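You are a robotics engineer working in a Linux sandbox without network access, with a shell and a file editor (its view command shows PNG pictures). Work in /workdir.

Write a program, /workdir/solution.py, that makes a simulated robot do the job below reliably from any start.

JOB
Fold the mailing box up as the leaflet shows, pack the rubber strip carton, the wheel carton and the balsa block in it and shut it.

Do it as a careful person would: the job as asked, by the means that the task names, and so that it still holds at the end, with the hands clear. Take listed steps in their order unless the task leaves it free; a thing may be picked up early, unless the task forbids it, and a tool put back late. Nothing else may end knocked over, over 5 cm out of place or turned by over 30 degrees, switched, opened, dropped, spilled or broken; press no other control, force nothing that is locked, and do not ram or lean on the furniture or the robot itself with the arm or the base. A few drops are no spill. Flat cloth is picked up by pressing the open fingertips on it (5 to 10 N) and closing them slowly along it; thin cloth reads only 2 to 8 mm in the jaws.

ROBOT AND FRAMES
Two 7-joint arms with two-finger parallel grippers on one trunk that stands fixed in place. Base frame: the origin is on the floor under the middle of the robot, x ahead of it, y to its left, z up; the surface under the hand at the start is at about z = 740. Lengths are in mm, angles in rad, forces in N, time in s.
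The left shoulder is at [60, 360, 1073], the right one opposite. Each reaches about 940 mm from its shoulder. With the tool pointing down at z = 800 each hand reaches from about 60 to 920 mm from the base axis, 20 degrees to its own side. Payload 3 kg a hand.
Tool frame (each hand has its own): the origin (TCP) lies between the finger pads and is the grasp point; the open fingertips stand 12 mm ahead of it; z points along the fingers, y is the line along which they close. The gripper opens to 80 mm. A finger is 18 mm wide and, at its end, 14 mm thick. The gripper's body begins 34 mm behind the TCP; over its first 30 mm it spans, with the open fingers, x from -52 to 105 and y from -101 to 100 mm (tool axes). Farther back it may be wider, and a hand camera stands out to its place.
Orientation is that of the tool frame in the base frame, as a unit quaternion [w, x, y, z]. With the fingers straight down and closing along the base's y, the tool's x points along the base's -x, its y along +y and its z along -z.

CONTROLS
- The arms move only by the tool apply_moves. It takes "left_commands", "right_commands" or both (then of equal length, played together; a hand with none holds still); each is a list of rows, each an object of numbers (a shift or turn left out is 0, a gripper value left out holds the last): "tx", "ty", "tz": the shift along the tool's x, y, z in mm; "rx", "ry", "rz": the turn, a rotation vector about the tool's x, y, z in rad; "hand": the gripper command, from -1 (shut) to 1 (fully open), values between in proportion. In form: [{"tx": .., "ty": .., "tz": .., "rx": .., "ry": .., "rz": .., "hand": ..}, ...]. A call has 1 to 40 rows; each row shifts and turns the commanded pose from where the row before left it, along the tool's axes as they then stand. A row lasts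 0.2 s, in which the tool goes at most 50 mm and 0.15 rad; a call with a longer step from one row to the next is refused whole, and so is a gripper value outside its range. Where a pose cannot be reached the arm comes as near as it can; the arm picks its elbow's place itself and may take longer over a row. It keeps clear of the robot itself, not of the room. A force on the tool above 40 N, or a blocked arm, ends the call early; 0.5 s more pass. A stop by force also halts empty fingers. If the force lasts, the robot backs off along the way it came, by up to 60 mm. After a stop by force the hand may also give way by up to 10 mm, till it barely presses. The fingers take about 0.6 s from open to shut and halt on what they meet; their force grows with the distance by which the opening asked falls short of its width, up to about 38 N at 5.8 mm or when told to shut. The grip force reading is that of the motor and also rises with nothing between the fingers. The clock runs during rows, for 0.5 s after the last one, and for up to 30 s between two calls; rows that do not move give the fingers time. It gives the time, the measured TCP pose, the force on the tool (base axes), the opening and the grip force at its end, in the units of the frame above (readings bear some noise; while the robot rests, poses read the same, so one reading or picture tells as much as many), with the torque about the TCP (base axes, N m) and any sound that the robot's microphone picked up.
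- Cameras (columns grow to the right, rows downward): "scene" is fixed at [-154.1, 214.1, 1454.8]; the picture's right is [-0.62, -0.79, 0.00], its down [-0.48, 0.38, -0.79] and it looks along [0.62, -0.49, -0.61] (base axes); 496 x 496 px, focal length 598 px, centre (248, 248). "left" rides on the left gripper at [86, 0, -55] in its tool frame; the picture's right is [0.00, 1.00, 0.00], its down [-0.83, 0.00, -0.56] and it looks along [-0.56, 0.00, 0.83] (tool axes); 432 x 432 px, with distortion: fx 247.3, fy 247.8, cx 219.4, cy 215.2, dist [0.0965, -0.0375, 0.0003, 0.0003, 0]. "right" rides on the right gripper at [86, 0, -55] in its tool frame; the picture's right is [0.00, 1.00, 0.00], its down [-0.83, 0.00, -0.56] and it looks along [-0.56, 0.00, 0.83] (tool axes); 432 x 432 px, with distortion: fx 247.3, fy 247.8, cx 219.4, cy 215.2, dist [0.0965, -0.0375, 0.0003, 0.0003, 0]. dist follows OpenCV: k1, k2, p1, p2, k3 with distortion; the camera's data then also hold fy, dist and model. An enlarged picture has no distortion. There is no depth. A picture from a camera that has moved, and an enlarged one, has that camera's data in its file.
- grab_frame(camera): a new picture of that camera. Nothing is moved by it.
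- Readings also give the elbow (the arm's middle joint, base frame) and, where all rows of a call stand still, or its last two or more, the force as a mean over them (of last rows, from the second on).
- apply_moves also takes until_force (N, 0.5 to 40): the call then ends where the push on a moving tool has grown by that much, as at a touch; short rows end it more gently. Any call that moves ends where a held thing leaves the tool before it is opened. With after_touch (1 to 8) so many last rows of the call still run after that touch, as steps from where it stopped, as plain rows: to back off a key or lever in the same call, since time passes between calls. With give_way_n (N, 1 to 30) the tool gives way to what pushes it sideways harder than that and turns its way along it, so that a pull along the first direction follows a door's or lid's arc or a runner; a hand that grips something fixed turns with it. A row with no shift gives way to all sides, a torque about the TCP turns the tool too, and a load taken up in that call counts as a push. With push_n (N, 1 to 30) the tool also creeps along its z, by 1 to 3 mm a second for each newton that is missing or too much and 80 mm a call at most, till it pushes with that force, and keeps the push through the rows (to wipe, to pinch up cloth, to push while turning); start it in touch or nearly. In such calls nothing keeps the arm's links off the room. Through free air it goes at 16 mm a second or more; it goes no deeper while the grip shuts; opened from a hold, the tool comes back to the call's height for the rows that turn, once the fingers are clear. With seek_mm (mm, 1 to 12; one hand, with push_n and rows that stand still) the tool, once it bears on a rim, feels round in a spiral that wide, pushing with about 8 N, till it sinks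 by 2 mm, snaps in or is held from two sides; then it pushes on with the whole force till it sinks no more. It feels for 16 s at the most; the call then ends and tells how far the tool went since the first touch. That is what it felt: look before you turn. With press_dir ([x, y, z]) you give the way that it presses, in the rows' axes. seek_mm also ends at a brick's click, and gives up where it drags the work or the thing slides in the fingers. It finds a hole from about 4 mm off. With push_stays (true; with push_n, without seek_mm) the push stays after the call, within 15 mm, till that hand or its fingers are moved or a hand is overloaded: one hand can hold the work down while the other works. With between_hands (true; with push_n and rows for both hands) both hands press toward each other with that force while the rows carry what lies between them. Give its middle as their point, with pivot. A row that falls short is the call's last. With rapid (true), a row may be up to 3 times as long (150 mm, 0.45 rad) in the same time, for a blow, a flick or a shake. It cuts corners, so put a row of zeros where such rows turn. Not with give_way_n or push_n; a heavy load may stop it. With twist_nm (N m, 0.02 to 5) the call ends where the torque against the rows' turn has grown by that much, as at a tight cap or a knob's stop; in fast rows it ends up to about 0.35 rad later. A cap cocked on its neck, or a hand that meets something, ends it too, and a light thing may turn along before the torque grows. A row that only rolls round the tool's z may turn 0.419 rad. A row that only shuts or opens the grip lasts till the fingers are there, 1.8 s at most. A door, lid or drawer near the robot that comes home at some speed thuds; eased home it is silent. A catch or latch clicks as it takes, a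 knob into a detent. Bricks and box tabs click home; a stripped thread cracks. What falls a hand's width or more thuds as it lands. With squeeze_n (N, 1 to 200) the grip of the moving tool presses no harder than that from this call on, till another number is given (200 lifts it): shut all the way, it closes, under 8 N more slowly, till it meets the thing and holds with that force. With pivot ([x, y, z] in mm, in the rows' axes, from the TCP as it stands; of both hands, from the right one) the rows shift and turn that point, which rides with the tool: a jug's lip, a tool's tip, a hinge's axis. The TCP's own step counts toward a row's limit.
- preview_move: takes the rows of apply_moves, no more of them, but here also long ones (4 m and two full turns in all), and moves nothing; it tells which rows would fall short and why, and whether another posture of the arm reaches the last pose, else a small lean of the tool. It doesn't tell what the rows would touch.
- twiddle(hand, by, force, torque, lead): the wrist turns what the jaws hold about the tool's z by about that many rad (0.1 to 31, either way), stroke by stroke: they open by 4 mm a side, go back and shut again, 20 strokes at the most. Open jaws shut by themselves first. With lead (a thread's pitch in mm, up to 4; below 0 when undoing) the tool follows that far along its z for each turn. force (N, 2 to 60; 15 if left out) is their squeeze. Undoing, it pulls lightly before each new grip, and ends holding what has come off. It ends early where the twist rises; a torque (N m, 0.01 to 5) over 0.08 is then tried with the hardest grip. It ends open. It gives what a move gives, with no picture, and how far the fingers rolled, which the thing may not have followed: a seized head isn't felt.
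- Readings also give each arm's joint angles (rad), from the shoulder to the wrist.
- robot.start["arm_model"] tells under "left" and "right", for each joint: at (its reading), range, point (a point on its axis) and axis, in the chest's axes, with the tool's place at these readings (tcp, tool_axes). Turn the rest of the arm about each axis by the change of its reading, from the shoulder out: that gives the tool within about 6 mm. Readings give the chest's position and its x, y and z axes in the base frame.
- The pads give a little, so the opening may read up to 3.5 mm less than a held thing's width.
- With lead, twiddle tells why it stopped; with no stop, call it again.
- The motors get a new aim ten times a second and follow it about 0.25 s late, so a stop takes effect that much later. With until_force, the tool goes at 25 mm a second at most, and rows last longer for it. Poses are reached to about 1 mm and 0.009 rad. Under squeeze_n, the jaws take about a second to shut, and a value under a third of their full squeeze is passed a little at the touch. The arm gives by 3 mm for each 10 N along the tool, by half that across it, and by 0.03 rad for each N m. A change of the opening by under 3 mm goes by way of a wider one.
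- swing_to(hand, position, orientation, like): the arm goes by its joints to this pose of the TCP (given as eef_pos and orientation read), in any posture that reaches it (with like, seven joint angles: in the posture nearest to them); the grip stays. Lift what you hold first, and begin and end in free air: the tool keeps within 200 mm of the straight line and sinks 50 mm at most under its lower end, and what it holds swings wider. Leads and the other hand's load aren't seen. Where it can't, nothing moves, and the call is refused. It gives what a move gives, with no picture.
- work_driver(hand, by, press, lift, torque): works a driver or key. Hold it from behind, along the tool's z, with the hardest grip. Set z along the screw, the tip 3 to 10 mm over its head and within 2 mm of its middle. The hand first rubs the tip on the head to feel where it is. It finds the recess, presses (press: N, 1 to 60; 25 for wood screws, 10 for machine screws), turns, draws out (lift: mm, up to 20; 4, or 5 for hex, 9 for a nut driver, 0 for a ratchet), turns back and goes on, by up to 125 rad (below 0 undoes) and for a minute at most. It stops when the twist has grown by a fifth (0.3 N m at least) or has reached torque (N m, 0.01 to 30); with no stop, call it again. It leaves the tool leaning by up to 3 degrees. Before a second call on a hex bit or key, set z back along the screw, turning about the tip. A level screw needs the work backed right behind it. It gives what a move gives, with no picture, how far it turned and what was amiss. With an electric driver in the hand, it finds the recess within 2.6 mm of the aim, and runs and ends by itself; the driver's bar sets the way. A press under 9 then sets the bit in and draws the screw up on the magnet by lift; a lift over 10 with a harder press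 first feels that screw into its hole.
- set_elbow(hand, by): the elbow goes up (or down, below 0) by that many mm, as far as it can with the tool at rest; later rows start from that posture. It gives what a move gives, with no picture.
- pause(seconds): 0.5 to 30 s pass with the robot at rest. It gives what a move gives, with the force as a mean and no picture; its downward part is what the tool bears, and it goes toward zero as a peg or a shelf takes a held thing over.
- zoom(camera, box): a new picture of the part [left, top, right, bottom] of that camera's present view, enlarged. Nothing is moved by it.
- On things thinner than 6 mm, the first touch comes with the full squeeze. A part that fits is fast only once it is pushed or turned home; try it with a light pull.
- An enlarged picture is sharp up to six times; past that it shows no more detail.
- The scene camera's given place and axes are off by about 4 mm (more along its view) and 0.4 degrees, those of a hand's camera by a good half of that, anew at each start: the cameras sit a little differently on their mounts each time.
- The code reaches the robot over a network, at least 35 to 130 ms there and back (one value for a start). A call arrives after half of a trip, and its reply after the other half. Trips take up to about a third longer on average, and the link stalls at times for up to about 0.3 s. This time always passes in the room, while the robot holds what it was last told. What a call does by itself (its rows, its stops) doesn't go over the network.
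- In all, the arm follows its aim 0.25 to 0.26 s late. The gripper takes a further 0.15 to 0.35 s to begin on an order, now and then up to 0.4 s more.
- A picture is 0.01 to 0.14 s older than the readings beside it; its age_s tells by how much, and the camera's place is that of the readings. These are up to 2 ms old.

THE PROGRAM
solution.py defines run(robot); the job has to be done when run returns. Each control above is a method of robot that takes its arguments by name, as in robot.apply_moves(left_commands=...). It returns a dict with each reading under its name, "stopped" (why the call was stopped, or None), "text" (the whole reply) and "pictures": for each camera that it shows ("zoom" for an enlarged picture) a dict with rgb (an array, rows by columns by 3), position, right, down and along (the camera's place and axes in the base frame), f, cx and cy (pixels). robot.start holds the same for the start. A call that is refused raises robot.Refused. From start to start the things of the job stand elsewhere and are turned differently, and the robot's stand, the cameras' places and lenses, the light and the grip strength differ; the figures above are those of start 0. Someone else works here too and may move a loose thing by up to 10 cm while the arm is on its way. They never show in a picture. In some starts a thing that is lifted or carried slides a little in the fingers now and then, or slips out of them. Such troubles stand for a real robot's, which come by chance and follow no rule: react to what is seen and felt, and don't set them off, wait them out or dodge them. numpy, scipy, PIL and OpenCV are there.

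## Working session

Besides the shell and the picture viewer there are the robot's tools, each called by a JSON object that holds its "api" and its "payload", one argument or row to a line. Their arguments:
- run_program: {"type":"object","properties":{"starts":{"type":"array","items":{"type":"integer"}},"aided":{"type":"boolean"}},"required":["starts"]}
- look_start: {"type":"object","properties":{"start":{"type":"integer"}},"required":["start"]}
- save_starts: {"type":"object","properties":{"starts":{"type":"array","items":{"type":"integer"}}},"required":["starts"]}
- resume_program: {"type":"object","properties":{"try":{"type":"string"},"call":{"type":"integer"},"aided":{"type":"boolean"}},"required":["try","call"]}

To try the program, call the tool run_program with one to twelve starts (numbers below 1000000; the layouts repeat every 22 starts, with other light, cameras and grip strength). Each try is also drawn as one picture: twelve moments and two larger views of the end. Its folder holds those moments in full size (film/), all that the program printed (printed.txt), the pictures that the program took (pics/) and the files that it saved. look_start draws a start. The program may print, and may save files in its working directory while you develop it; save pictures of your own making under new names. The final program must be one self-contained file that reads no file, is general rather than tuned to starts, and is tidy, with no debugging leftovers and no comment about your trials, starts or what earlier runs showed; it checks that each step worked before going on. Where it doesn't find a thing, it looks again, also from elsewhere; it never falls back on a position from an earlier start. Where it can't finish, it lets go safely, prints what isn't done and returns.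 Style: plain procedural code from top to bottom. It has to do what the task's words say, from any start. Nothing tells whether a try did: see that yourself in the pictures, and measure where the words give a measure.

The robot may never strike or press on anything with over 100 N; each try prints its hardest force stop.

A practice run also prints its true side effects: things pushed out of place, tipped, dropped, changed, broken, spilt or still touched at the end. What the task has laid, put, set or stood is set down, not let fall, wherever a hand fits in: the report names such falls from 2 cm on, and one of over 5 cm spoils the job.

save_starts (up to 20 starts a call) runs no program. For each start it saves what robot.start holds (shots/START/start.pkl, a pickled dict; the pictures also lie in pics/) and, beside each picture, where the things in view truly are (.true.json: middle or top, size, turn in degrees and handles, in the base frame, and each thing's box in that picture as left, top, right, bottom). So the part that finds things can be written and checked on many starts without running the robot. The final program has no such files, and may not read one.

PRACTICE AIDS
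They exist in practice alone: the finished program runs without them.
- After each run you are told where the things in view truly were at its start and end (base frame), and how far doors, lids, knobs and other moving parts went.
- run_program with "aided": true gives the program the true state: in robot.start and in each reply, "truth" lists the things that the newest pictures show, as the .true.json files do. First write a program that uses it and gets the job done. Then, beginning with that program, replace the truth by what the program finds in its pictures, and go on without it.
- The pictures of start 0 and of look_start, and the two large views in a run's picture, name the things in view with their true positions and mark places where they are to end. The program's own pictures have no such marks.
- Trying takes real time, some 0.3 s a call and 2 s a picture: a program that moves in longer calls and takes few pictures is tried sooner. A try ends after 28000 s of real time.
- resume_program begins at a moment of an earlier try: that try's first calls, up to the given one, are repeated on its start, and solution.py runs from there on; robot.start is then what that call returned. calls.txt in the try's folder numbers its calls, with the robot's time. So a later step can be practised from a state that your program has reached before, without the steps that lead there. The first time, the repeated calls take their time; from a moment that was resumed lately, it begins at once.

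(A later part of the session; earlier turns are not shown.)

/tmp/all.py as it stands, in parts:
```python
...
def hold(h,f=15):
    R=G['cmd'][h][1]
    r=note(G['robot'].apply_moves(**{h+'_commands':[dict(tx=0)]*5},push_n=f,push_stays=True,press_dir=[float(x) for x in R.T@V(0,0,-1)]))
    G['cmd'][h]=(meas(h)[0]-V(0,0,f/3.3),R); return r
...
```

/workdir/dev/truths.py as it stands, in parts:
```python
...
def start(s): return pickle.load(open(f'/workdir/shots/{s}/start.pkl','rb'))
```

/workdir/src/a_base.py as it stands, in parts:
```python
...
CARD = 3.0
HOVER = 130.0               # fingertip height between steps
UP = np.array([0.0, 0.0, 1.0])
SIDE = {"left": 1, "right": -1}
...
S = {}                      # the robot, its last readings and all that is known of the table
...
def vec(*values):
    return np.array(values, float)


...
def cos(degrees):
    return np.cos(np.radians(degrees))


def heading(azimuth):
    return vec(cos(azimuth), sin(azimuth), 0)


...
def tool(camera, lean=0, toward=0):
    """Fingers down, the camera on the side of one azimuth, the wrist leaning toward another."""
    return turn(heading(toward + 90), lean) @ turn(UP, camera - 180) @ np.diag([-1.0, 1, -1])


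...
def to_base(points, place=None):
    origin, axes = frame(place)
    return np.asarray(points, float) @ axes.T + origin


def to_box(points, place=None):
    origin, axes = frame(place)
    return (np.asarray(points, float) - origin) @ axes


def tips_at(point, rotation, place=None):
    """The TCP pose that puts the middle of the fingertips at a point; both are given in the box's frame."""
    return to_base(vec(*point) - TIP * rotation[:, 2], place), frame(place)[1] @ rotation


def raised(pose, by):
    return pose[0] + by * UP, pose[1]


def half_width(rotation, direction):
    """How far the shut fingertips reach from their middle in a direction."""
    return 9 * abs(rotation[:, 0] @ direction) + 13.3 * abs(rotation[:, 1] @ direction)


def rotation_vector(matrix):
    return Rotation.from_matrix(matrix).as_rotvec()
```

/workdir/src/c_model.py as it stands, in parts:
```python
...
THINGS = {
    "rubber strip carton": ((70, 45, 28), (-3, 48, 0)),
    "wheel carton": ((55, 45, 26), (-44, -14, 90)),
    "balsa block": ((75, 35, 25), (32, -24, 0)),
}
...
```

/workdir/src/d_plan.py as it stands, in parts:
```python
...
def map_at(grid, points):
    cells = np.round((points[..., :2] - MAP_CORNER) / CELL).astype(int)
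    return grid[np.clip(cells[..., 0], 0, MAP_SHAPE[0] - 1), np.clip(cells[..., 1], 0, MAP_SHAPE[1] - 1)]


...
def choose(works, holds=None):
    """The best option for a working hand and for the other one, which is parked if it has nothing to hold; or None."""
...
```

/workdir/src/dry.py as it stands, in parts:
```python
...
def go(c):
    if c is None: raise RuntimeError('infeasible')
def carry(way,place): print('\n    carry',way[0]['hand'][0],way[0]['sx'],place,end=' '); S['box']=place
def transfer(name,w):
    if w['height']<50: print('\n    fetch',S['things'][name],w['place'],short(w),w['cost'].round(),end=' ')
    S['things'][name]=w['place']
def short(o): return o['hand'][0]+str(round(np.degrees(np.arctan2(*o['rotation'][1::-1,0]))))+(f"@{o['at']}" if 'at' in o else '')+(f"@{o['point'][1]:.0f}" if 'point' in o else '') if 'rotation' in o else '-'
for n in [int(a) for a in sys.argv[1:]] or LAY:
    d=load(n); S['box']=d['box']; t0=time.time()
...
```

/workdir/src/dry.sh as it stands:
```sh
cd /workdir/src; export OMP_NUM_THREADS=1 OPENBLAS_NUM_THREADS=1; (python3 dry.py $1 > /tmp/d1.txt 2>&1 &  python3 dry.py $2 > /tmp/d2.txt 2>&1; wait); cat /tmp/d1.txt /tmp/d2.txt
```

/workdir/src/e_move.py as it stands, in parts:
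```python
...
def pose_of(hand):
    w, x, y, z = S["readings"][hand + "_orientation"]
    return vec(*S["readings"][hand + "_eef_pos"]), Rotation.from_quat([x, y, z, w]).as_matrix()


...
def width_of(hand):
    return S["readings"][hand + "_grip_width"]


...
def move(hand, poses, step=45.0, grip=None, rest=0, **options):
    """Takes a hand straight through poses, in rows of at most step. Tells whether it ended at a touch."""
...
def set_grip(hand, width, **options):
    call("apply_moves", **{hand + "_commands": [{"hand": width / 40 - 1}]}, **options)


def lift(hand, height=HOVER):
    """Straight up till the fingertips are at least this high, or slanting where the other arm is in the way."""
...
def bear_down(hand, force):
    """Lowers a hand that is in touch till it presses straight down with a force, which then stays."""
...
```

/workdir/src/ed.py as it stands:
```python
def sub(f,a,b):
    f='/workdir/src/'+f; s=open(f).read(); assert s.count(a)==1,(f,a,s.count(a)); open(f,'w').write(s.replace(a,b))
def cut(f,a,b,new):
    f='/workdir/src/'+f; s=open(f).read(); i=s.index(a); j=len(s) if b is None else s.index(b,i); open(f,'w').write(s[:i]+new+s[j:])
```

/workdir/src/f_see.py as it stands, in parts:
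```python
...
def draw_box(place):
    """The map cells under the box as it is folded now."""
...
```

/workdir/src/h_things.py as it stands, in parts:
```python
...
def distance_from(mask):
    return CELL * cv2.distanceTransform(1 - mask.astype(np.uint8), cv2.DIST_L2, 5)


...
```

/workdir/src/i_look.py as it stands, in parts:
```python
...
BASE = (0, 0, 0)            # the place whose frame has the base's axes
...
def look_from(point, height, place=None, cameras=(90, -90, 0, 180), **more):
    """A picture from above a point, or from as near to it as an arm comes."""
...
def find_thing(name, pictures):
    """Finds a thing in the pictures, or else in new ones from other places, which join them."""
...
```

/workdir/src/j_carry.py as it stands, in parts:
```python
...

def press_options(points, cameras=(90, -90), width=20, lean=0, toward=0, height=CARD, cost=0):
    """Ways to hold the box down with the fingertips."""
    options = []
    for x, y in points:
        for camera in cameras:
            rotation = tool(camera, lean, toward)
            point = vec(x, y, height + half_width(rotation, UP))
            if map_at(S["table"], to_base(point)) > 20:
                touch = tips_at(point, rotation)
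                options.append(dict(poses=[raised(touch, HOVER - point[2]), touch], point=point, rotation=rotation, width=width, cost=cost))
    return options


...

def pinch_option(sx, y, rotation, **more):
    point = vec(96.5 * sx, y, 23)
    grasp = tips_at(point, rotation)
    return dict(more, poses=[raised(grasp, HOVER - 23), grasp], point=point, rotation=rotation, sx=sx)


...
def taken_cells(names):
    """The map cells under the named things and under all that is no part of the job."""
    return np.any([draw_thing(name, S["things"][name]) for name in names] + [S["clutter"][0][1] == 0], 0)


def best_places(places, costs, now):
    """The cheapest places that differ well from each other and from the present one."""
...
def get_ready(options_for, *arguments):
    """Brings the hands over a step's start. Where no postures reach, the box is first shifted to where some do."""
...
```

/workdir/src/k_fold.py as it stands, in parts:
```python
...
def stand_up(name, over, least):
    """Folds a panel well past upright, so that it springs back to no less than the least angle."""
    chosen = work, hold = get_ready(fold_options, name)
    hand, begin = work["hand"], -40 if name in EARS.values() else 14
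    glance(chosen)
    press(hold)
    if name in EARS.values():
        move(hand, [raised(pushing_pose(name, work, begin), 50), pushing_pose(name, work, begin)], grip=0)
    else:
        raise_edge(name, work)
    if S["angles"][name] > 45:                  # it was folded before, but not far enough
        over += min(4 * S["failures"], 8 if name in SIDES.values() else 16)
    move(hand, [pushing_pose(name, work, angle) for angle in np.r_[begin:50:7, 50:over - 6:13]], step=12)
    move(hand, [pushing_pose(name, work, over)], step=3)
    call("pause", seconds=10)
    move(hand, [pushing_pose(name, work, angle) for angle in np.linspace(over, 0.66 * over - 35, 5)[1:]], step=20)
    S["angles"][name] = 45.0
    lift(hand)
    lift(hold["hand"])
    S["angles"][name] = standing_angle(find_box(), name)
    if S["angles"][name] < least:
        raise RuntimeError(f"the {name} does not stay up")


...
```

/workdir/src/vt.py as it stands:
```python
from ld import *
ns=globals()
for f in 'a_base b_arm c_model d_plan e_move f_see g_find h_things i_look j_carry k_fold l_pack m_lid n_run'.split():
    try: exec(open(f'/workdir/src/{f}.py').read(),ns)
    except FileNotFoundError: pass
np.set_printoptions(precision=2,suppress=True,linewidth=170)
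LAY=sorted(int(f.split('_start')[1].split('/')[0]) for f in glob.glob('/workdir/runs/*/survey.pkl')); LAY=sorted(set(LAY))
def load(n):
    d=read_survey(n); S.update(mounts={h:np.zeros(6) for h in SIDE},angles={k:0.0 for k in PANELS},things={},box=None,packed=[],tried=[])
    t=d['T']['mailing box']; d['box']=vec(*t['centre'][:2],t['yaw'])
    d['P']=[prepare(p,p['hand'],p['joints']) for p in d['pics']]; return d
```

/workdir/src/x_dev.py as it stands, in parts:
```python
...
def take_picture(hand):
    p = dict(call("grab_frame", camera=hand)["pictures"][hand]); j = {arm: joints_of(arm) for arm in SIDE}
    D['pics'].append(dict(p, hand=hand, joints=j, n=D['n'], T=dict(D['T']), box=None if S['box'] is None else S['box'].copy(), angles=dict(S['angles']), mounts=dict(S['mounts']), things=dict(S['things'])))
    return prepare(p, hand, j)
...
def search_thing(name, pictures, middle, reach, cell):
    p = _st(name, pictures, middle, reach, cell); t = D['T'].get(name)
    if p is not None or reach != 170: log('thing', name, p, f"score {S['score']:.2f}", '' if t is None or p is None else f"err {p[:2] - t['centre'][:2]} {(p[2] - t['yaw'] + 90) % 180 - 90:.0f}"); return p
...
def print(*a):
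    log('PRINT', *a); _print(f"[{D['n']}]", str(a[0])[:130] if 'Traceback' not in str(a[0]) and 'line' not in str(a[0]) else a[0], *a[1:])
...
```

```bash
cd /workdir/src && cp l_pack.py /tmp/l_pack_old.py && cat > l_pack.py <<'E'


# ---------------------------------------------------------------- packing

GRASP = 7.0                 # fingertip height at which a thing is taken
CARRY = 58.0                # how far it is lifted to pass over the box's walls


def between(start, end, share):
    return start[0] + share * (end[0] - start[0]), start[1] @ Rotation.from_rotvec(share * rotation_vector(start[1].T @ end[1])).as_matrix()


def pack_options(name):
    """The ways to take a thing across its width and to set it down at its spot in the box."""
    options = []
    for camera, yaw in ((0, 0), (0, 180), (180, 0), (180, 180)):
        place = vec(*to_base(THINGS[name][1])[:2], S["box"][2] + THINGS[name][1][2] + yaw)
        grasp, put = tips_at(GRASP * UP, tool(camera), S["things"][name]), tips_at((GRASP + CARD) * UP, tool(camera), place)
        way = [between(raised(grasp, CARRY), raised(put, CARRY - CARD), share) for share in (0, 0.33, 0.67, 1)]
        turned = np.degrees(np.linalg.norm(rotation_vector(grasp[1].T @ put[1])))
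        if turned < 160:
            options.append(dict(poses=[raised(grasp, HOVER), grasp, *way, put], rotation=tool(camera), place=place,
                                cost=turned / 10, spare=[name, "bottom"]))
    return options, None


def drag_options(name, place):
    """The ways to slide a thing to a place with the fingertips on its top. The hand may lean to reach far."""
    options, shift = [], vec(*(place - S["things"][name])[:2], 0)
    for toward in range(0, 360, 30):
        for lean in (0, 25, 45) if cos(toward) < -0.4 else (0,):
            rotation = tool(toward + 180, lean, toward)
            point = (THINGS[name][0][2] + half_width(rotation, UP)) * UP - 5 * shift / np.linalg.norm(shift) - 8 * (lean > 0) * heading(toward)
            touch = tips_at(point, rotation, (*S["things"][name][:2], 0))
            hover = touch[0] + 110 * (UP - rotation[:, 2] * [1, 1, 0]), rotation        # back along a lean, so that the fingers hide nothing
            options.append(dict(poses=[hover, raised(touch, 55), touch, (touch[0] + shift, rotation)], rotation=rotation, cost=lean / 2, spare=[name]))
    return options, None


def places_for_thing(name):
    """Places to which a thing can slide without touching anything, the handiest first."""
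    now = S["things"][name]
    places = now + np.stack(np.meshgrid(np.arange(-240, 241, 15), np.arange(-240, 241, 15), [0]), -1).reshape(-1, 3)
    free = distance_from(taken_cells(set(S["things"]) - {name}) | draw_box(S["box"]))
    rim = to_base(vec(*[(x, y, 0) for x in (-0.5, 0, 0.5) for y in (-0.5, 0, 0.5)]) * THINGS[name][0], (0, 0, now[2]))[:, :2]
    least = np.minimum(map_at(free, now[:2] + rim) - 3, 8)
    for share in np.linspace(1, 0.1, 10):
        places = places[(map_at(free, (now + share * (places - now))[:, None, :2] + rim) >= least).all(1)]
    places = places[map_at(S["table"], places) > 48]
    reach = np.min([np.hypot(places[:, 0] - 60, places[:, 1] - 360 * side) for side in SIDE.values()], 0)
    cost = np.linalg.norm(places - now, axis=1) + 3 * np.maximum(reach - 720, 0)
    return best_places(places, cost + 3 * np.maximum(80 - map_at(free, places), 0) + 2 * np.maximum(150 - map_at(S["clutter"][-1][1], places), 0), now)


def sight_thing(name, hand):
    """Finds a thing again from the hand that hovers over it. Gives how far it lies from where it was taken to be."""
    before = S["things"][name]
    place = search_thing(name, [take_picture(hand)], before, 160, 2)
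    if place is None:
        find_thing(name, [look_from(before[:2], 440, BASE)])
        raise RuntimeError(f"the {name} is not where it was")
    place[2] = before[2] + (place[2] - before[2] + 90) % 180 - 90
    S["things"][name] = place
    if np.linalg.norm(place - before) > 20:
        raise RuntimeError(f"the {name} has moved")
    return vec(*(place - before)[:2], 0)


def drag(name, chosen, place):
    """Slides a thing to a place."""
    go(chosen)
    hand, (touch, end) = chosen[0]["hand"], chosen[0]["poses"][-2:]
    off = sight_thing(name, hand)
    press(hand, (touch[0] + off, touch[1]), 6, 8)
    S["things"][name] = vec(*place[:2], S["things"][name][2])
    move(hand, [(S["aim"][hand][0] + end[0] - touch[0] - off, end[1])], step=12)
    move(hand, [raised(S["aim"][hand], 15), (chosen[0]["poses"][0][0] + end[0] - touch[0], end[1])])
    sight_thing(name, hand)


def transfer(name, work):
    """Takes the thing under the hovering hand and sets it down at its spot in the box."""
    hand, put, width = work["hand"], work["poses"][-1], THINGS[name][0][1]
    sight_thing(name, hand)
    grasp = tips_at(GRASP * UP, work["rotation"], S["things"][name])
    move(hand, [raised(grasp, 28)], grip=width + 20)
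    if move(hand, [grasp], step=5, until_force=5):
        raise RuntimeError(f"the fingers met something beside the {name}")
    set_grip(hand, 0)
    if abs(width_of(hand) - width + 1.5) > 4:
        raise RuntimeError(f"the {name} is not between the fingers")
    try:
        move(hand, [raised(grasp, CARRY), work["poses"][-2]], step=30)
        move(hand, [raised(put, 16)], step=15)
    finally:
        S["things"][name] = vec(*pose_of(hand)[0][:2], S["things"][name][2])
    if width_of(hand) < width - 6:
        raise RuntimeError(f"the {name} has slipped out")
    move(hand, [raised(put, -5)], step=3, until_force=3)
    set_grip(hand, width + 6)
    lift(hand)
    S["things"][name] = work["place"]
    sight_thing(name, hand)


def pack(name):
    """Packs a thing. One that an upright hand cannot take where it lies is first slid to a handier place."""
    here = S["things"][name]
    for place in places_for_thing(name) if choose(*pack_options(name)) is None else []:
        S["things"][name] = place
        suits = choose(*pack_options(name))
        S["things"][name] = here
        way = suits and choose(*drag_options(name, place))
        if way:
            drag(name, way, place)
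            break
    transfer(name, get_ready(pack_options, name)[0])
    del S["things"][name]
    S["packed"].append(name)
E
python3 - <<'E'
exec(open('ed.py').read())
cut('j_carry.py','def press_options','def pinch_option','''def press_options(points, cameras=(90, -90), width=20, lean=0, toward=0, cost=0):
    """Ways to hold the box down with the fingertips."""
    options = []
    for x, y in points:
        for camera in cameras:
            rotation = tool(camera, lean, toward)
            point = vec(x, y, CARD + half_width(rotation, UP))
            if map_at(S["table"], to_base(point)) > 20:
                touch = tips_at(point, rotation)
                options.append(dict(poses=[raised(touch, HOVER - point[2]), touch], point=point, rotation=rotation, width=width, cost=cost))
    return options


def press(hand, touch, width, force):
    """Sets the fingertips, a width apart, on a surface and bears down on it."""
    move(hand, [raised(touch, 55), raised(touch, 4)], grip=width)
    move(hand, [(2 * S["aim"][hand][0] - pose_of(hand)[0] - 6 * UP, touch[1])], step=1.3)
    bear_down(hand, force)


''')
sub('k_fold.py','    press(hold)\n','    press(hold["hand"], tips_at(hold["point"], hold["rotation"]), hold["width"], 19)\n')
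sub('dry.py',"""def transfer(name,w):
    if w['height']<50: print('\\n    fetch',S['things'][name],w['place'],short(w),w['cost'].round(),end=' ')
    S['things'][name]=w['place']
""","""def transfer(name,w): S['things'][name]=w['place']
def drag(name,way,place): print('\\n    drag',S['things'][name],place,short(way[0]),way[0]['cost']*2,end=' '); S['things'][name]=place
""")
E
time sh dry.sh "14 15 17 1" "19 20 21 7 13" | grep -o "== [0-9]*\|drag.*\|FAIL.*" | cut -c1-100
```

```text
== 14
drag [860.  87. 169.] [725.  87. 169.] l0 45.0 ru | 
drag [805. -58. -33.] [700. -28. -33.] r30 25.0 wh | ba | lw r-90@181 l90@255 | 
== 15
drag [838. -14. 171.] [718. -74. 171.] r30 25.0 ru | 
drag [832. 123. -59.] [757. 123. -59.] l0 25.0 wh | ba | lw r-90@181 l90@255 | rw l90@243 r-90@152 |
== 17
drag [898. 109. 123.] [718. 154. 123.] l0 45.0 ru | wh | 
drag [818. -98. -44.] [ 743. -128.  -44.] r30 25.0 ba | 
== 1
drag [818. -62.  15.] [728. -92.  15.] r30 25.0 ru | 
drag [ 897. -212.  -26.] [ 732. -107.  -26.] r0 25.0 wh | ba | 
== 19
drag [860. 123.  51.] [740. 123.  51.] l0 45.0 ru | 
drag [ 892. -113. -139.] [ 727.  -83. -139.] r0 45.0 wh | ba | lw r-90@181 l90@245 | 
== 20
drag [ 636. -536. -111.] [ 591. -476. -111.] r180 0.0 ru | wh | ba | lw l90@243 r-90@152 | rw r-90@1
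== 21
drag [ 876.  113. -149.] [ 711.   53. -149.] l30 45.0 ru | 
drag [803. -33. 125.] [713.  57. 125.] r30 25.0 wh | ba | lw r-90@181 l90@255 | 
== 7
drag [846. -42. 134.] [696. -12. 134.] r30 25.0 wh | ba | lw r-90@181 l90@245 | 
== 13
drag [865. 116. 153.] [745. 131. 153.] l-30 25.0 ru | 
drag [782.  15.  27.] [692.   0.  27.] l-30 25.0 wh | ba | lw r-90@181 l90@245 | 
real	1m13.281s
user	2m15.217s
sys	0m0.498s
```

```bash
cd /workdir/src && python3 - <<'E'
exec(open('ed.py').read())
sub('l_pack.py','''    S["things"][name] = work["place"]
    sight_thing(name, hand)
''','''    seen = search_thing(name, [take_picture(hand)], work["place"], 90, 2)
    S["things"][name] = work["place"] if seen is None else seen
    if not is_in_box(name):
        raise RuntimeError(f"the {name} does not lie in the box")
''')
sub('l_pack.py','''def transfer(name, work):''','''def is_in_box(name):
    corners = to_base(vec((1, 1, 0), (1, -1, 0), (-1, -1, 0), (-1, 1, 0)) * THINGS[name][0] / 2, S["things"][name])
    return (abs(to_box(corners)[:, :2] - [0, 3]) < [96, 76]).all()


def transfer(name, work):''')
sub('l_pack.py','''    for place in places_for_thing(name) if choose(*pack_options(name)) is None else []:
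''','''    stuck = choose(*pack_options(name)) is None
    for place in places_for_thing(name) if stuck and not is_in_box(name) else []:
''')
sub('l_pack.py','''    transfer(name, get_ready(pack_options, name)[0])
''','''    if not (stuck and is_in_box(name)):
        transfer(name, get_ready(pack_options, name)[0])
''')
E
./mkd
```

```text
(no output)
```

{"api": "run_program", "payload": {
  "starts": [23,25,26,27,28,29,30,32,39,41,36,40],
  "aided": true
}}

```text
start 23: the program ran to its end; ended at 1052 s after 551 calls; force stops 3, the hardest at 40 N; side effects: none; picture: runs/067_start23/film.png
truly, at the start (base frame, mm): mailing box middle [621.0, 83.0, 741.0], turned 15.0 degrees; rubber strip carton middle [818.0, -62.0, 754.0], turned 15.0 degrees; mailing box inside top [620.0, 85.0, 743.0], turned 15.0 degrees; wheel carton middle [897.0, -212.0, 753.0], turned -26.0 degrees; balsa block middle [766.0, -232.0, 752.0], turned 70.0 degrees; mailing box left lid wing middle [462.0, 248.0, 741.0], turned to 0.0 degrees (shut 90.0, open 0.0); mailing box left back ear middle [479.0, 149.0, 741.0], turned to 0.0 degrees (shut 90.0, open 0.0); mailing box lid middle [568.0, 275.0, 741.0], turned to 0.0 degrees (shut 90.0, open 0.0); mailing box back wall middle [594.0, 182.0, 741.0], turned to -0.0 degrees (shut 90.0, open 0.0); mailing box lid flap middle [543.0, 363.0, 741.0], turned to 0.0 degrees (shut 90.0, open 0.0); mailing box left side middle [506.0, 52.0, 741.0], turned to 0.0 degrees (shut 90.0, open 0.0); mailing box right lid wing middle [672.0, 306.0, 741.0], turned to 0.0 degrees (shut 90.0, open 0.0); mailing box right back ear middle [708.0, 213.0, 741.0], turned to 0.0 degrees (shut 90.0, open 0.0); propeller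 unit middle [397.0, 467.0, 771.0], turned -45.0 degrees; mailing box left front ear middle [534.0, -49.0, 741.0], turned to -0.0 degrees (shut 90.0, open 0.0); thumb nut middle [462.0, 493.0, 751.0], turned 135.0 degrees
truly, at the end (base frame, mm): mailing box middle [611.0, -28.0, 741.0], turned 23.0 degrees; rubber strip carton middle [589.0, 16.0, 757.0], turned 23.0 degrees; mailing box inside top [610.0, -26.0, 743.0], turned 23.0 degrees; wheel carton middle [576.0, -60.0, 756.0], turned -66.0 degrees; balsa block middle [651.0, -37.0, 755.0], turned 24.0 degrees; mailing box wall top middle [641.0, -97.0, 787.0], turned to 80.6 degrees (shut 90.0, open 0.0); mailing box inner wall middle [639.0, -94.0, 766.0], turned to 98.3 degrees (shut 90.0, open 0.0); mailing box front wall middle [642.0, -100.0, 764.0], turned to 89.4 degrees (shut 90.0, open 0.0); mailing box left side middle [522.0, -66.0, 764.0], turned to 89.8 degrees (shut 90.0, open 0.0); mailing box lid flap middle [583.0, 35.0, 931.0], turned to 47.9 degrees (shut 90.0, open 0.0); mailing box left lid wing middle [494.0, 8.0, 849.0], turned to 87.6 degrees (shut 90.0, open 0.0); mailing box right side middle [699.0, 11.0, 764.0], turned to 89.9 degrees (shut 90.0, open 0.0); mailing box lid middle [572.0, 61.0, 849.0], turned to 50.2 degrees (shut 90.0, open 0.0); mailing box right lid wing middle [662.0, 81.0, 849.0], turned to 94.5 degrees (shut 90.0, open 0.0); mailing box left back ear middle [515.0, 14.0, 764.0], turned to 89.2 degrees (shut 90.0, open 0.0); mailing box back wall middle [573.0, 59.0, 759.0], turned to 49.3 degrees (shut 90.0, open 0.0)
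truly, parts that move: mailing box left lid wing turns from 90 (shut) to 0 (open) degrees: 0 at the start, 0 to 158.3 on the way, 87.6 at the end; mailing box left back ear turns from 90 (shut) to 0 (open) degrees: 0 at the start, -25.2 to 159.2 on the way, 89.2 at the end; mailing box lid turns from 90 (shut) to 0 (open) degrees: 0 at the start, -0.2 to 88.7 on the way, 50.2 at the end; mailing box back wall turns from 90 (shut) to 0 (open) degrees: -0 at the start, -0.2 to 89.1 on the way, 49.3 at the end; mailing box lid flap turns from 90 (shut) to 0 (open) degrees: 0 at the start, 0 to 102 on the way, 47.9 at the end; mailing box left side turns from 90 (shut) to 0 (open) degrees: 0 at the start, 0 to 145.1 on the way, 89.8 at the end; mailing box right lid wing turns from 90 (shut) to 0 (open) degrees: 0 at the start, 0 to 159.8 on the way, 94.5 at the end; mailing box right back ear turns from 90 (shut) to 0 (open) degrees: 0 at the start, -13.6 to 157.7 on the way, 89 at the end
[102] fold in the left front ear: the right hand did not get through: stopped in row 22 (left hand): the force on the tool passed its li
[138] fold in the right front ear: the right hand did not get through: stopped in row 19 (left hand): the force on the tool passed its l
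[174] fold in the left back ear: the left hand did not get through: stopped in row 21 (right hand): the force on the tool passed its lim
[276] roll in the front wall: the front wall slips off the fingers
[345] pack the wheel carton: the wheel carton has moved
[359] pack the wheel carton: the wheel carton has moved
[531] shut the lid: the lid does not stay shut
[544] shut the lid: the left hand did not get through: out of reach
[545] shut the lid: the left hand did not get through: out of reach
[546] shut the lid: the left hand did not get through: out of reach
[548] shut the lid: the left hand did not get through: out of reach
[549] shut the lid: the left hand did not get through: out of reach
[550] shut the lid: the left hand did not get through: out of reach
[551] withdraw the hands: the left hand did not get through: out of reach
[551] Not done: shut the lid
t 1052.1 LS90 RS90 LF90 RF90 LB89 RB89 FW89 WT81 IW98 BW49 LID50 LW88 RW94 FL48

start 25: the program ran to its end; ended at 1220 s after 611 calls; force stops 2, the hardest at 40 N; side effects: none; picture: runs/067_start25/film.png
truly, at the start (base frame, mm): mailing box middle [547.0, 98.0, 741.0], turned 34.0 degrees; rubber strip carton middle [710.0, -109.0, 754.0], turned 88.0 degrees; mailing box inside top [546.0, 100.0, 743.0], turned 34.0 degrees; wheel carton middle [553.0, -148.0, 753.0], turned -106.0 degrees; balsa block middle [417.0, -87.0, 752.0], turned -142.0 degrees; mailing box back wall middle [489.0, 182.0, 741.0], turned to -0.0 degrees (shut 90.0, open 0.0); mailing box lid middle [435.0, 262.0, 741.0], turned to -0.0 degrees (shut 90.0, open 0.0); mailing box right back ear middle [588.0, 249.0, 741.0], turned to 0.0 degrees (shut 90.0, open 0.0); mailing box left back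 ear middle [392.0, 115.0, 741.0], turned to 0.0 degrees (shut 90.0, open 0.0); mailing box right side middle [645.0, 166.0, 741.0], turned to 0.0 degrees (shut 90.0, open 0.0); mailing box left side middle [449.0, 31.0, 741.0], turned to 0.0 degrees (shut 90.0, open 0.0); mailing box right lid wing middle [523.0, 326.0, 741.0], turned to 0.0 degrees (shut 90.0, open 0.0); mailing box left lid wing middle [343.0, 203.0, 741.0], turned to 0.0 degrees (shut 90.0, open 0.0); mailing box front wall middle [604.0, 14.0, 741.0], turned to -0.0 degrees (shut 90.0, open 0.0); mailing box lid flap middle [383.0, 338.0, 741.0], turned to 0.0 degrees (shut 90.0, open 0.0); polishing cloth middle [493.0, -311.0, 754.0], its own corners [[382.0, -238.0, 755.0], [408.0, -325.0, 741.0], [608.0, -332.0, 741.0], [552.0, -223.0, 741.0]], 38% lying open
truly, at the end (base frame, mm): mailing box middle [492.0, -14.0, 741.0], turned -7.0 degrees; rubber strip carton middle [494.0, 38.0, 757.0], turned -6.0 degrees; mailing box inside top [492.0, -13.0, 743.0], turned -7.0 degrees; wheel carton middle [444.0, -21.0, 756.0], turned -98.0 degrees; balsa block middle [521.0, -37.0, 755.0], turned 174.0 degrees; dust cover middle [487.0, -512.0, 760.0], its own corners [[569.0, -440.0, 743.0], [596.0, -522.0, 741.0], [381.0, -551.0, 743.0], [507.0, -434.0, 741.0]], 25% lying open; propeller unit middle [661.0, 650.0, 771.0], turned -90.0 degrees
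truly, parts that move: mailing box back wall turns from 90 (shut) to 0 (open) degrees: -0 at the start, -0.4 to 89.9 on the way, 46.5 at the end; mailing box lid turns from 90 (shut) to 0 (open) degrees: -0 at the start, -0.2 to 99.1 on the way, 61.5 at the end; mailing box right back ear turns from 90 (shut) to 0 (open) degrees: 0 at the start, -26.1 to 156.4 on the way, 93.1 at the end; mailing box left back ear turns from 90 (shut) to 0 (open) degrees: 0 at the start, -19 to 159.2 on the way, 94.6 at the end; mailing box right side turns from 90 (shut) to 0 (open) degrees: 0 at the start, 0 to 145.4 on the way, 91.6 at the end; mailing box left side turns from 90 (shut) to 0 (open) degrees: 0 at the start, 0 to 142.8 on the way, 88.7 at the end; mailing box right lid wing turns from 90 (shut) to 0 (open) degrees: 0 at the start, 0 to 160.2 on the way, 95.6 at the end; mailing box left lid wing turns from 90 (shut) to 0 (open) degrees: 0 at the start, 0 to 159.8 on the way, 95.4 at the end
[91] fold in the left front ear: the right hand did not get through: stopped in row 22 (left hand): the force on the tool passed its li
[124] fold in the right front ear: the right hand did not get through: stopped in row 21 (left hand): the force on the tool passed its l
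[372] crease the flap: the flap does not stay up
[450] shut the lid: the lid does not stay shut
[485] shut the lid: the lid does not stay shut
[521] shut the lid: the lid does not stay shut
[558] shut the lid: the lid does not stay shut
[575] shut the lid: no safe way for the arms
[579] shut the lid: no safe way for the arms
[604] shut the lid: the lid does not come over
[609] Not done: shut the lid
t 1220.1 LS89 RS92 LF90 RF90 LB95 RB93 FW89 WT81 IW98 BW46 LID62 LW95 RW96 FL56

start 26: the program ran to its end; ended at 916 s after 449 calls; force stops 4, the hardest at 40 N; side effects: none; picture: runs/067_start26/film.png
truly, at the start (base frame, mm): mailing box middle [387.0, -299.0, 741.0], turned 9.0 degrees; rubber strip carton middle [518.0, -603.0, 754.0], turned 160.0 degrees; mailing box inside top [386.0, -297.0, 743.0], turned 9.0 degrees; wheel carton middle [345.0, -527.0, 753.0], turned -77.0 degrees; balsa block middle [335.0, -656.0, 752.0], turned 127.0 degrees; mailing box right lid wing middle [464.0, -83.0, 741.0], turned to 0.0 degrees (shut 90.0, open 0.0); mailing box inner wall middle [410.0, -450.0, 741.0], turned to 0.0 degrees (shut 90.0, open 0.0); mailing box lid flap middle [342.0, -12.0, 741.0], turned to 0.0 degrees (shut 90.0, open 0.0); mailing box lid middle [356.0, -103.0, 741.0], turned to 0.0 degrees (shut 90.0, open 0.0); mailing box right back ear middle [489.0, -181.0, 741.0], turned to 0.0 degrees (shut 90.0, open 0.0); mailing box wall top middle [406.0, -425.0, 741.0], turned to -0.0 degrees (shut 90.0, open 0.0); propeller unit middle [561.0, 150.0, 771.0], turned -90.0 degrees; mailing box front wall middle [402.0, -400.0, 741.0], turned to -0.0 degrees (shut 90.0, open 0.0); thumb nut middle [625.0, 122.0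, 751.0], turned 90.0 degrees; mailing box right front ear middle [520.0, -384.0, 741.0], turned to -0.0 degrees (shut 90.0, open 0.0); mailing box back wall middle [371.0, -198.0, 741.0], turned to -0.0 degrees (shut 90.0, open 0.0)
truly, at the end (base frame, mm): mailing box middle [417.0, -275.0, 741.0], turned 17.0 degrees; mailing box inside top [417.0, -274.0, 743.0], turned 17.0 degrees; mailing box wall top middle [440.0, -348.0, 787.0], turned to 81.7 degrees (shut 90.0, open 0.0); polishing cloth middle [393.0, -811.0, 754.0], its own corners [[282.0, -738.0, 755.0], [308.0, -825.0, 741.0], [508.0, -832.0, 741.0], [452.0, -723.0, 741.0]], 38% lying open; mailing box front wall middle [441.0, -351.0, 764.0], turned to 89.4 degrees (shut 90.0, open 0.0); mailing box inner wall middle [439.0, -344.0, 765.0], turned to 97.3 degrees (shut 90.0, open 0.0); mailing box lid flap middle [437.0, -340.0, 762.0], turned to 85.0 degrees (shut 90.0, open 0.0)
truly, parts that move: mailing box right lid wing turns from 90 (shut) to 0 (open) degrees: 0 at the start, 0 to 161.8 on the way, 87.6 at the end; mailing box inner wall turns from 90 (shut) to 0 (open) degrees: 0 at the start, 0 to 108.6 on the way, 97.3 at the end; mailing box lid flap turns from 90 (shut) to 0 (open) degrees: 0 at the start, 0 to 103.1 on the way, 85 at the end; mailing box lid turns from 90 (shut) to 0 (open) degrees: 0 at the start, -0.2 to 94.7 on the way, 94.7 at the end; mailing box right back ear turns from 90 (shut) to 0 (open) degrees: 0 at the start, -21.4 to 160.3 on the way, 89.7 at the end; mailing box wall top turns from 90 (shut) to 0 (open) degrees: -0 at the start, -0 to 98.1 on the way, 81.7 at the end; mailing box front wall turns from 90 (shut) to 0 (open) degrees: -0 at the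 start, -0.1 to 90.7 on the way, 89.4 at the end; mailing box right front ear turns from 90 (shut) to 0 (open) degrees: -0 at the start, -21.4 to 147.3 on the way, 89.6 at the end
[75] fold up the left side: the left hand did not get through: stopped in row 2 (right hand): the force on the tool passed its limit at
[137] fold in the left front ear: the right hand did not get through: stopped in row 20 (left hand): the force on the tool passed its li
[156] fold in the left front ear: the right hand did not get through: stopped in row 22 (left hand): the force on the tool passed its li
[381] crease the flap: the left hand did not get through: stopped in row 2 (left hand): the force on the tool passed its limit at 40 N (
[449] The box is packed and shut.
t 916.2 LS90 RS90 LF90 RF90 LB89 RB90 FW89 WT82 IW97 BW88 LID95 LW96 RW88 FL85

start 27: the program ran to its end; ended at 525 s after 265 calls; force stops 2, the hardest at 40 N; side effects: spares pack right side is still touched; picture: runs/067_start27/film.png
truly, at the start (base frame, mm): mailing box middle [510.0, 196.0, 741.0], turned -17.0 degrees; rubber strip carton middle [663.0, -158.0, 754.0], turned 25.0 degrees; mailing box inside top [510.0, 198.0, 743.0], turned -17.0 degrees; wheel carton middle [496.0, -127.0, 753.0], turned -176.0 degrees; balsa block middle [625.0, -51.0, 752.0], turned 170.0 degrees; mailing box back wall middle [539.0, 294.0, 741.0], turned to -0.0 degrees (shut 90.0, open 0.0); mailing box right back ear middle [653.0, 259.0, 741.0], turned to 0.0 degrees (shut 90.0, open 0.0); mailing box lid middle [567.0, 386.0, 741.0], turned to 0.0 degrees (shut 90.0, open 0.0); mailing box right lid wing middle [672.0, 357.0, 741.0], turned to 0.0 degrees (shut 90.0, open 0.0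); polishing cloth middle [493.0, -311.0, 754.0], its own corners [[381.0, -238.0, 755.0], [408.0, -325.0, 741.0], [607.0, -332.0, 741.0], [552.0, -223.0, 741.0]], 38% lying open; mailing box right side middle [624.0, 162.0, 741.0], turned to 0.0 degrees (shut 90.0, open 0.0); mailing box left back ear middle [425.0, 327.0, 741.0], turned to 0.0 degrees (shut 90.0, open 0.0); mailing box left lid wing middle [463.0, 420.0, 741.0], turned to 0.0 degrees (shut 90.0, open 0.0); mailing box right front ear middle [594.0, 62.0, 741.0], turned to -0.0 degrees (shut 90.0, open 0.0); mailing box lid flap middle [593.0, 474.0, 741.0], turned to 0.0 degrees (shut 90.0, open 0.0); mailing box left side middle [396.0, 231.0, 741.0], turned to 0.0 degrees (shut 90.0, open 0.0)
truly, at the end (base frame, mm): mailing box middle [522.0, 187.0, 741.0], turned -17.0 degrees; rubber strip carton middle [663.0, -158.0, 754.0], turned 25.0 degrees; mailing box inside top [522.0, 189.0, 743.0], turned -17.0 degrees; wheel carton middle [496.0, -127.0, 753.0], turned -176.0 degrees; balsa block middle [625.0, -51.0, 752.0], turned 170.0 degrees; mailing box right back ear middle [611.0, 238.0, 764.0], turned to 93.2 degrees (shut 90.0, open 0.0); mailing box right side middle [614.0, 160.0, 764.0], turned to 90.4 degrees (shut 90.0, open 0.0); mailing box wall top middle [500.0, 114.0, 787.0], turned to 80.0 degrees (shut 90.0, open 0.0); mailing box left front ear middle [435.0, 134.0, 764.0], turned to 89.6 degrees (shut 90.0, open 0.0); mailing box inner wall middle [501.0, 118.0, 766.0], turned to 99.0 degrees (shut 90.0, open 0.0); mailing box front wall middle [499.0, 111.0, 764.0], turned to 89.5 degrees (shut 90.0, open 0.0); mailing box left side middle [429.0, 215.0, 764.0], turned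 to 89.8 degrees (shut 90.0, open 0.0); mailing box back wall middle [551.0, 285.0, 741.0], turned to 0.2 degrees (shut 90.0, open 0.0); mailing box right front ear middle [565.0, 95.0, 764.0], turned to 89.6 degrees (shut 90.0, open 0.0); mailing box right lid wing middle [684.0, 349.0, 742.0], turned to 0.2 degrees (shut 90.0, open 0.0); mailing box left back ear middle [474.0, 278.0, 764.0], turned to 95.8 degrees (shut 90.0, open 0.0)
truly, parts that move: mailing box back wall turns from 90 (shut) to 0 (open) degrees: -0 at the start, -0.1 to 0.2 on the way, 0.2 at the end; mailing box right back ear turns from 90 (shut) to 0 (open) degrees: 0 at the start, -9.9 to 156.9 on the way, 93.2 at the end; mailing box lid turns from 90 (shut) to 0 (open) degrees: 0 at the start, -0.2 to 0.1 on the way, -0.2 at the end; mailing box right lid wing turns from 90 (shut) to 0 (open) degrees: 0 at the start, 0 to 0.2 on the way, 0.2 at the end; mailing box right side turns from 90 (shut) to 0 (open) degrees: 0 at the start, 0 to 139.2 on the way, 90.4 at the end; mailing box left back ear turns from 90 (shut) to 0 (open) degrees: 0 at the start, -20.5 to 161.2 on the way, 95.8 at the end; mailing box left lid wing turns from 90 (shut) to 0 (open) degrees: 0 at the start, 0 to 0.3 on the way, 0.3 at the end; mailing box right front ear turns from 90 (shut) to 0 (open) degrees: -0 at the start, -9.9 to 145.8 on the way, 89.6 at the end
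[153] fold in the left back ear: the left hand did not get through: stopped in row 22 (right hand): the force on the tool passed its lim
[213] roll in the front wall: the right hand did not get through: stopped in row 3 (right hand): the force on the tool passed its limit 
[259] roll in the front wall: the right hand did not get through: out of reach
[260] roll in the front wall: the right hand did not get through: out of reach
[261] roll in the front wall: the right hand did not get through: out of reach
[262] roll in the front wall: the right hand did not get through: out of reach
[263] roll in the front wall: the right hand did not get through: out of reach
[264] roll in the front wall: the right hand did not get through: out of reach
[265] withdraw the hands: the right hand did not get through: out of reach
[265] Not done: roll in the front wall, pack the rubber strip carton, pack the wheel carton, pack the balsa block, crease the left wing,
t 525.4 LS90 RS90 LF90 RF90 LB96 RB93 FW90 WT80 IW99

start 28: the program ran to its end; ended at 706 s after 308 calls; force stops 3, the hardest at 40 N; side effects: none; picture: runs/067_start28/film.png
truly, at the start (base frame, mm): mailing box middle [459.0, -314.0, 741.0], turned 6.0 degrees; rubber strip carton middle [416.0, -618.0, 754.0], turned -166.0 degrees; mailing box inside top [459.0, -312.0, 743.0], turned 6.0 degrees; wheel carton middle [324.0, -628.0, 753.0], turned -174.0 degrees; balsa block middle [573.0, -593.0, 752.0], turned 42.0 degrees; mailing box inner wall middle [476.0, -466.0, 741.0], turned to 0.0 degrees (shut 90.0, open 0.0); mailing box lid flap middle [429.0, -25.0, 741.0], turned to 0.0 degrees (shut 90.0, open 0.0); mailing box wall top middle [473.0, -441.0, 741.0], turned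 to 0.0 degrees (shut 90.0, open 0.0); propeller unit middle [561.0, 100.0, 771.0], turned -90.0 degrees; mailing box right lid wing middle [547.0, -102.0, 741.0], turned to 0.0 degrees (shut 90.0, open 0.0); mailing box front wall middle [470.0, -415.0, 741.0], turned to -0.0 degrees (shut 90.0, open 0.0); mailing box lid middle [438.0, -117.0, 741.0], turned to 0.0 degrees (shut 90.0, open 0.0); mailing box left front ear middle [352.0, -430.0, 741.0], turned to -0.0 degrees (shut 90.0, open 0.0); thumb nut middle [625.0, 72.0, 751.0], turned 90.0 degrees; mailing box left lid wing middle [329.0, -125.0, 741.0], turned to 0.0 degrees (shut 90.0, open 0.0); wing pylon middle [625.0, 128.0, 756.0], turned -90.0 degrees
truly, at the end (base frame, mm): mailing box middle [476.0, -306.0, 741.0], turned 8.0 degrees; rubber strip carton middle [463.0, -259.0, 757.0], turned -174.0 degrees; mailing box inside top [476.0, -305.0, 743.0], turned 8.0 degrees; wheel carton middle [315.0, -552.0, 753.0], turned -172.0 degrees; balsa block middle [573.0, -593.0, 752.0], turned 42.0 degrees; mailing box wall top middle [487.0, -382.0, 787.0], turned to 81.8 degrees (shut 90.0, open 0.0); mailing box front wall middle [487.0, -385.0, 764.0], turned to 89.4 degrees (shut 90.0, open 0.0); mailing box inner wall middle [486.0, -378.0, 765.0], turned to 97.2 degrees (shut 90.0, open 0.0)
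truly, parts that move: mailing box inner wall turns from 90 (shut) to 0 (open) degrees: 0 at the start, 0 to 109.5 on the way, 97.2 at the end; mailing box lid flap turns from 90 (shut) to 0 (open) degrees: 0 at the start, 0 to 0.3 on the way, 0.3 at the end; mailing box wall top turns from 90 (shut) to 0 (open) degrees: 0 at the start, 0 to 97.2 on the way, 81.8 at the end; mailing box right lid wing turns from 90 (shut) to 0 (open) degrees: 0 at the start, 0 to 0.3 on the way, 0.2 at the end; mailing box front wall turns from 90 (shut) to 0 (open) degrees: -0 at the start, -0.1 to 90 on the way, 89.4 at the end; mailing box lid turns from 90 (shut) to 0 (open) degrees: 0 at the start, -0.3 to 0.1 on the way, -0 at the end; mailing box left front ear turns from 90 (shut) to 0 (open) degrees: -0 at the start, -25.3 to 146.7 on the way, 89.6 at the end; mailing box left lid wing turns from 90 (shut) to 0 (open) degrees: 0 at the start, 0 to 0.3 on the way, 0.3 at the end
[120] fold in the left front ear: the left front ear does not stay up
[124] fold in the left front ear: no safe way for the arms
[253] pack the wheel carton: the wheel carton is not between the fingers
[260] pack the wheel carton: the wheel carton has moved
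[270] pack the wheel carton: the right hand did not get through: stopped in row 4 (right hand): the force on the tool passed its limit a
[279] pack the wheel carton: the wheel carton is not where it was
[289] pack the wheel carton: the right hand did not get through: stopped in row 2 (right hand): the force on the tool passed its limit a
[296] pack the wheel carton: the wheel carton has moved
[305] pack the wheel carton: the right hand did not get through: stopped in row 4 (right hand): the force on the tool passed its limit a
[307] Not done: pack the wheel carton, pack the balsa block, crease the left wing, crease the right wing, crease the flap, shut the lid
t 706.1 LS90 RS89 LF90 RF90 LB94 RB93 FW89 WT82 IW97

start 29: the program ran to its end; ended at 649 s after 297 calls; force stops 1, the hardest at 40 N; side effects: none; picture: runs/067_start29/film.png
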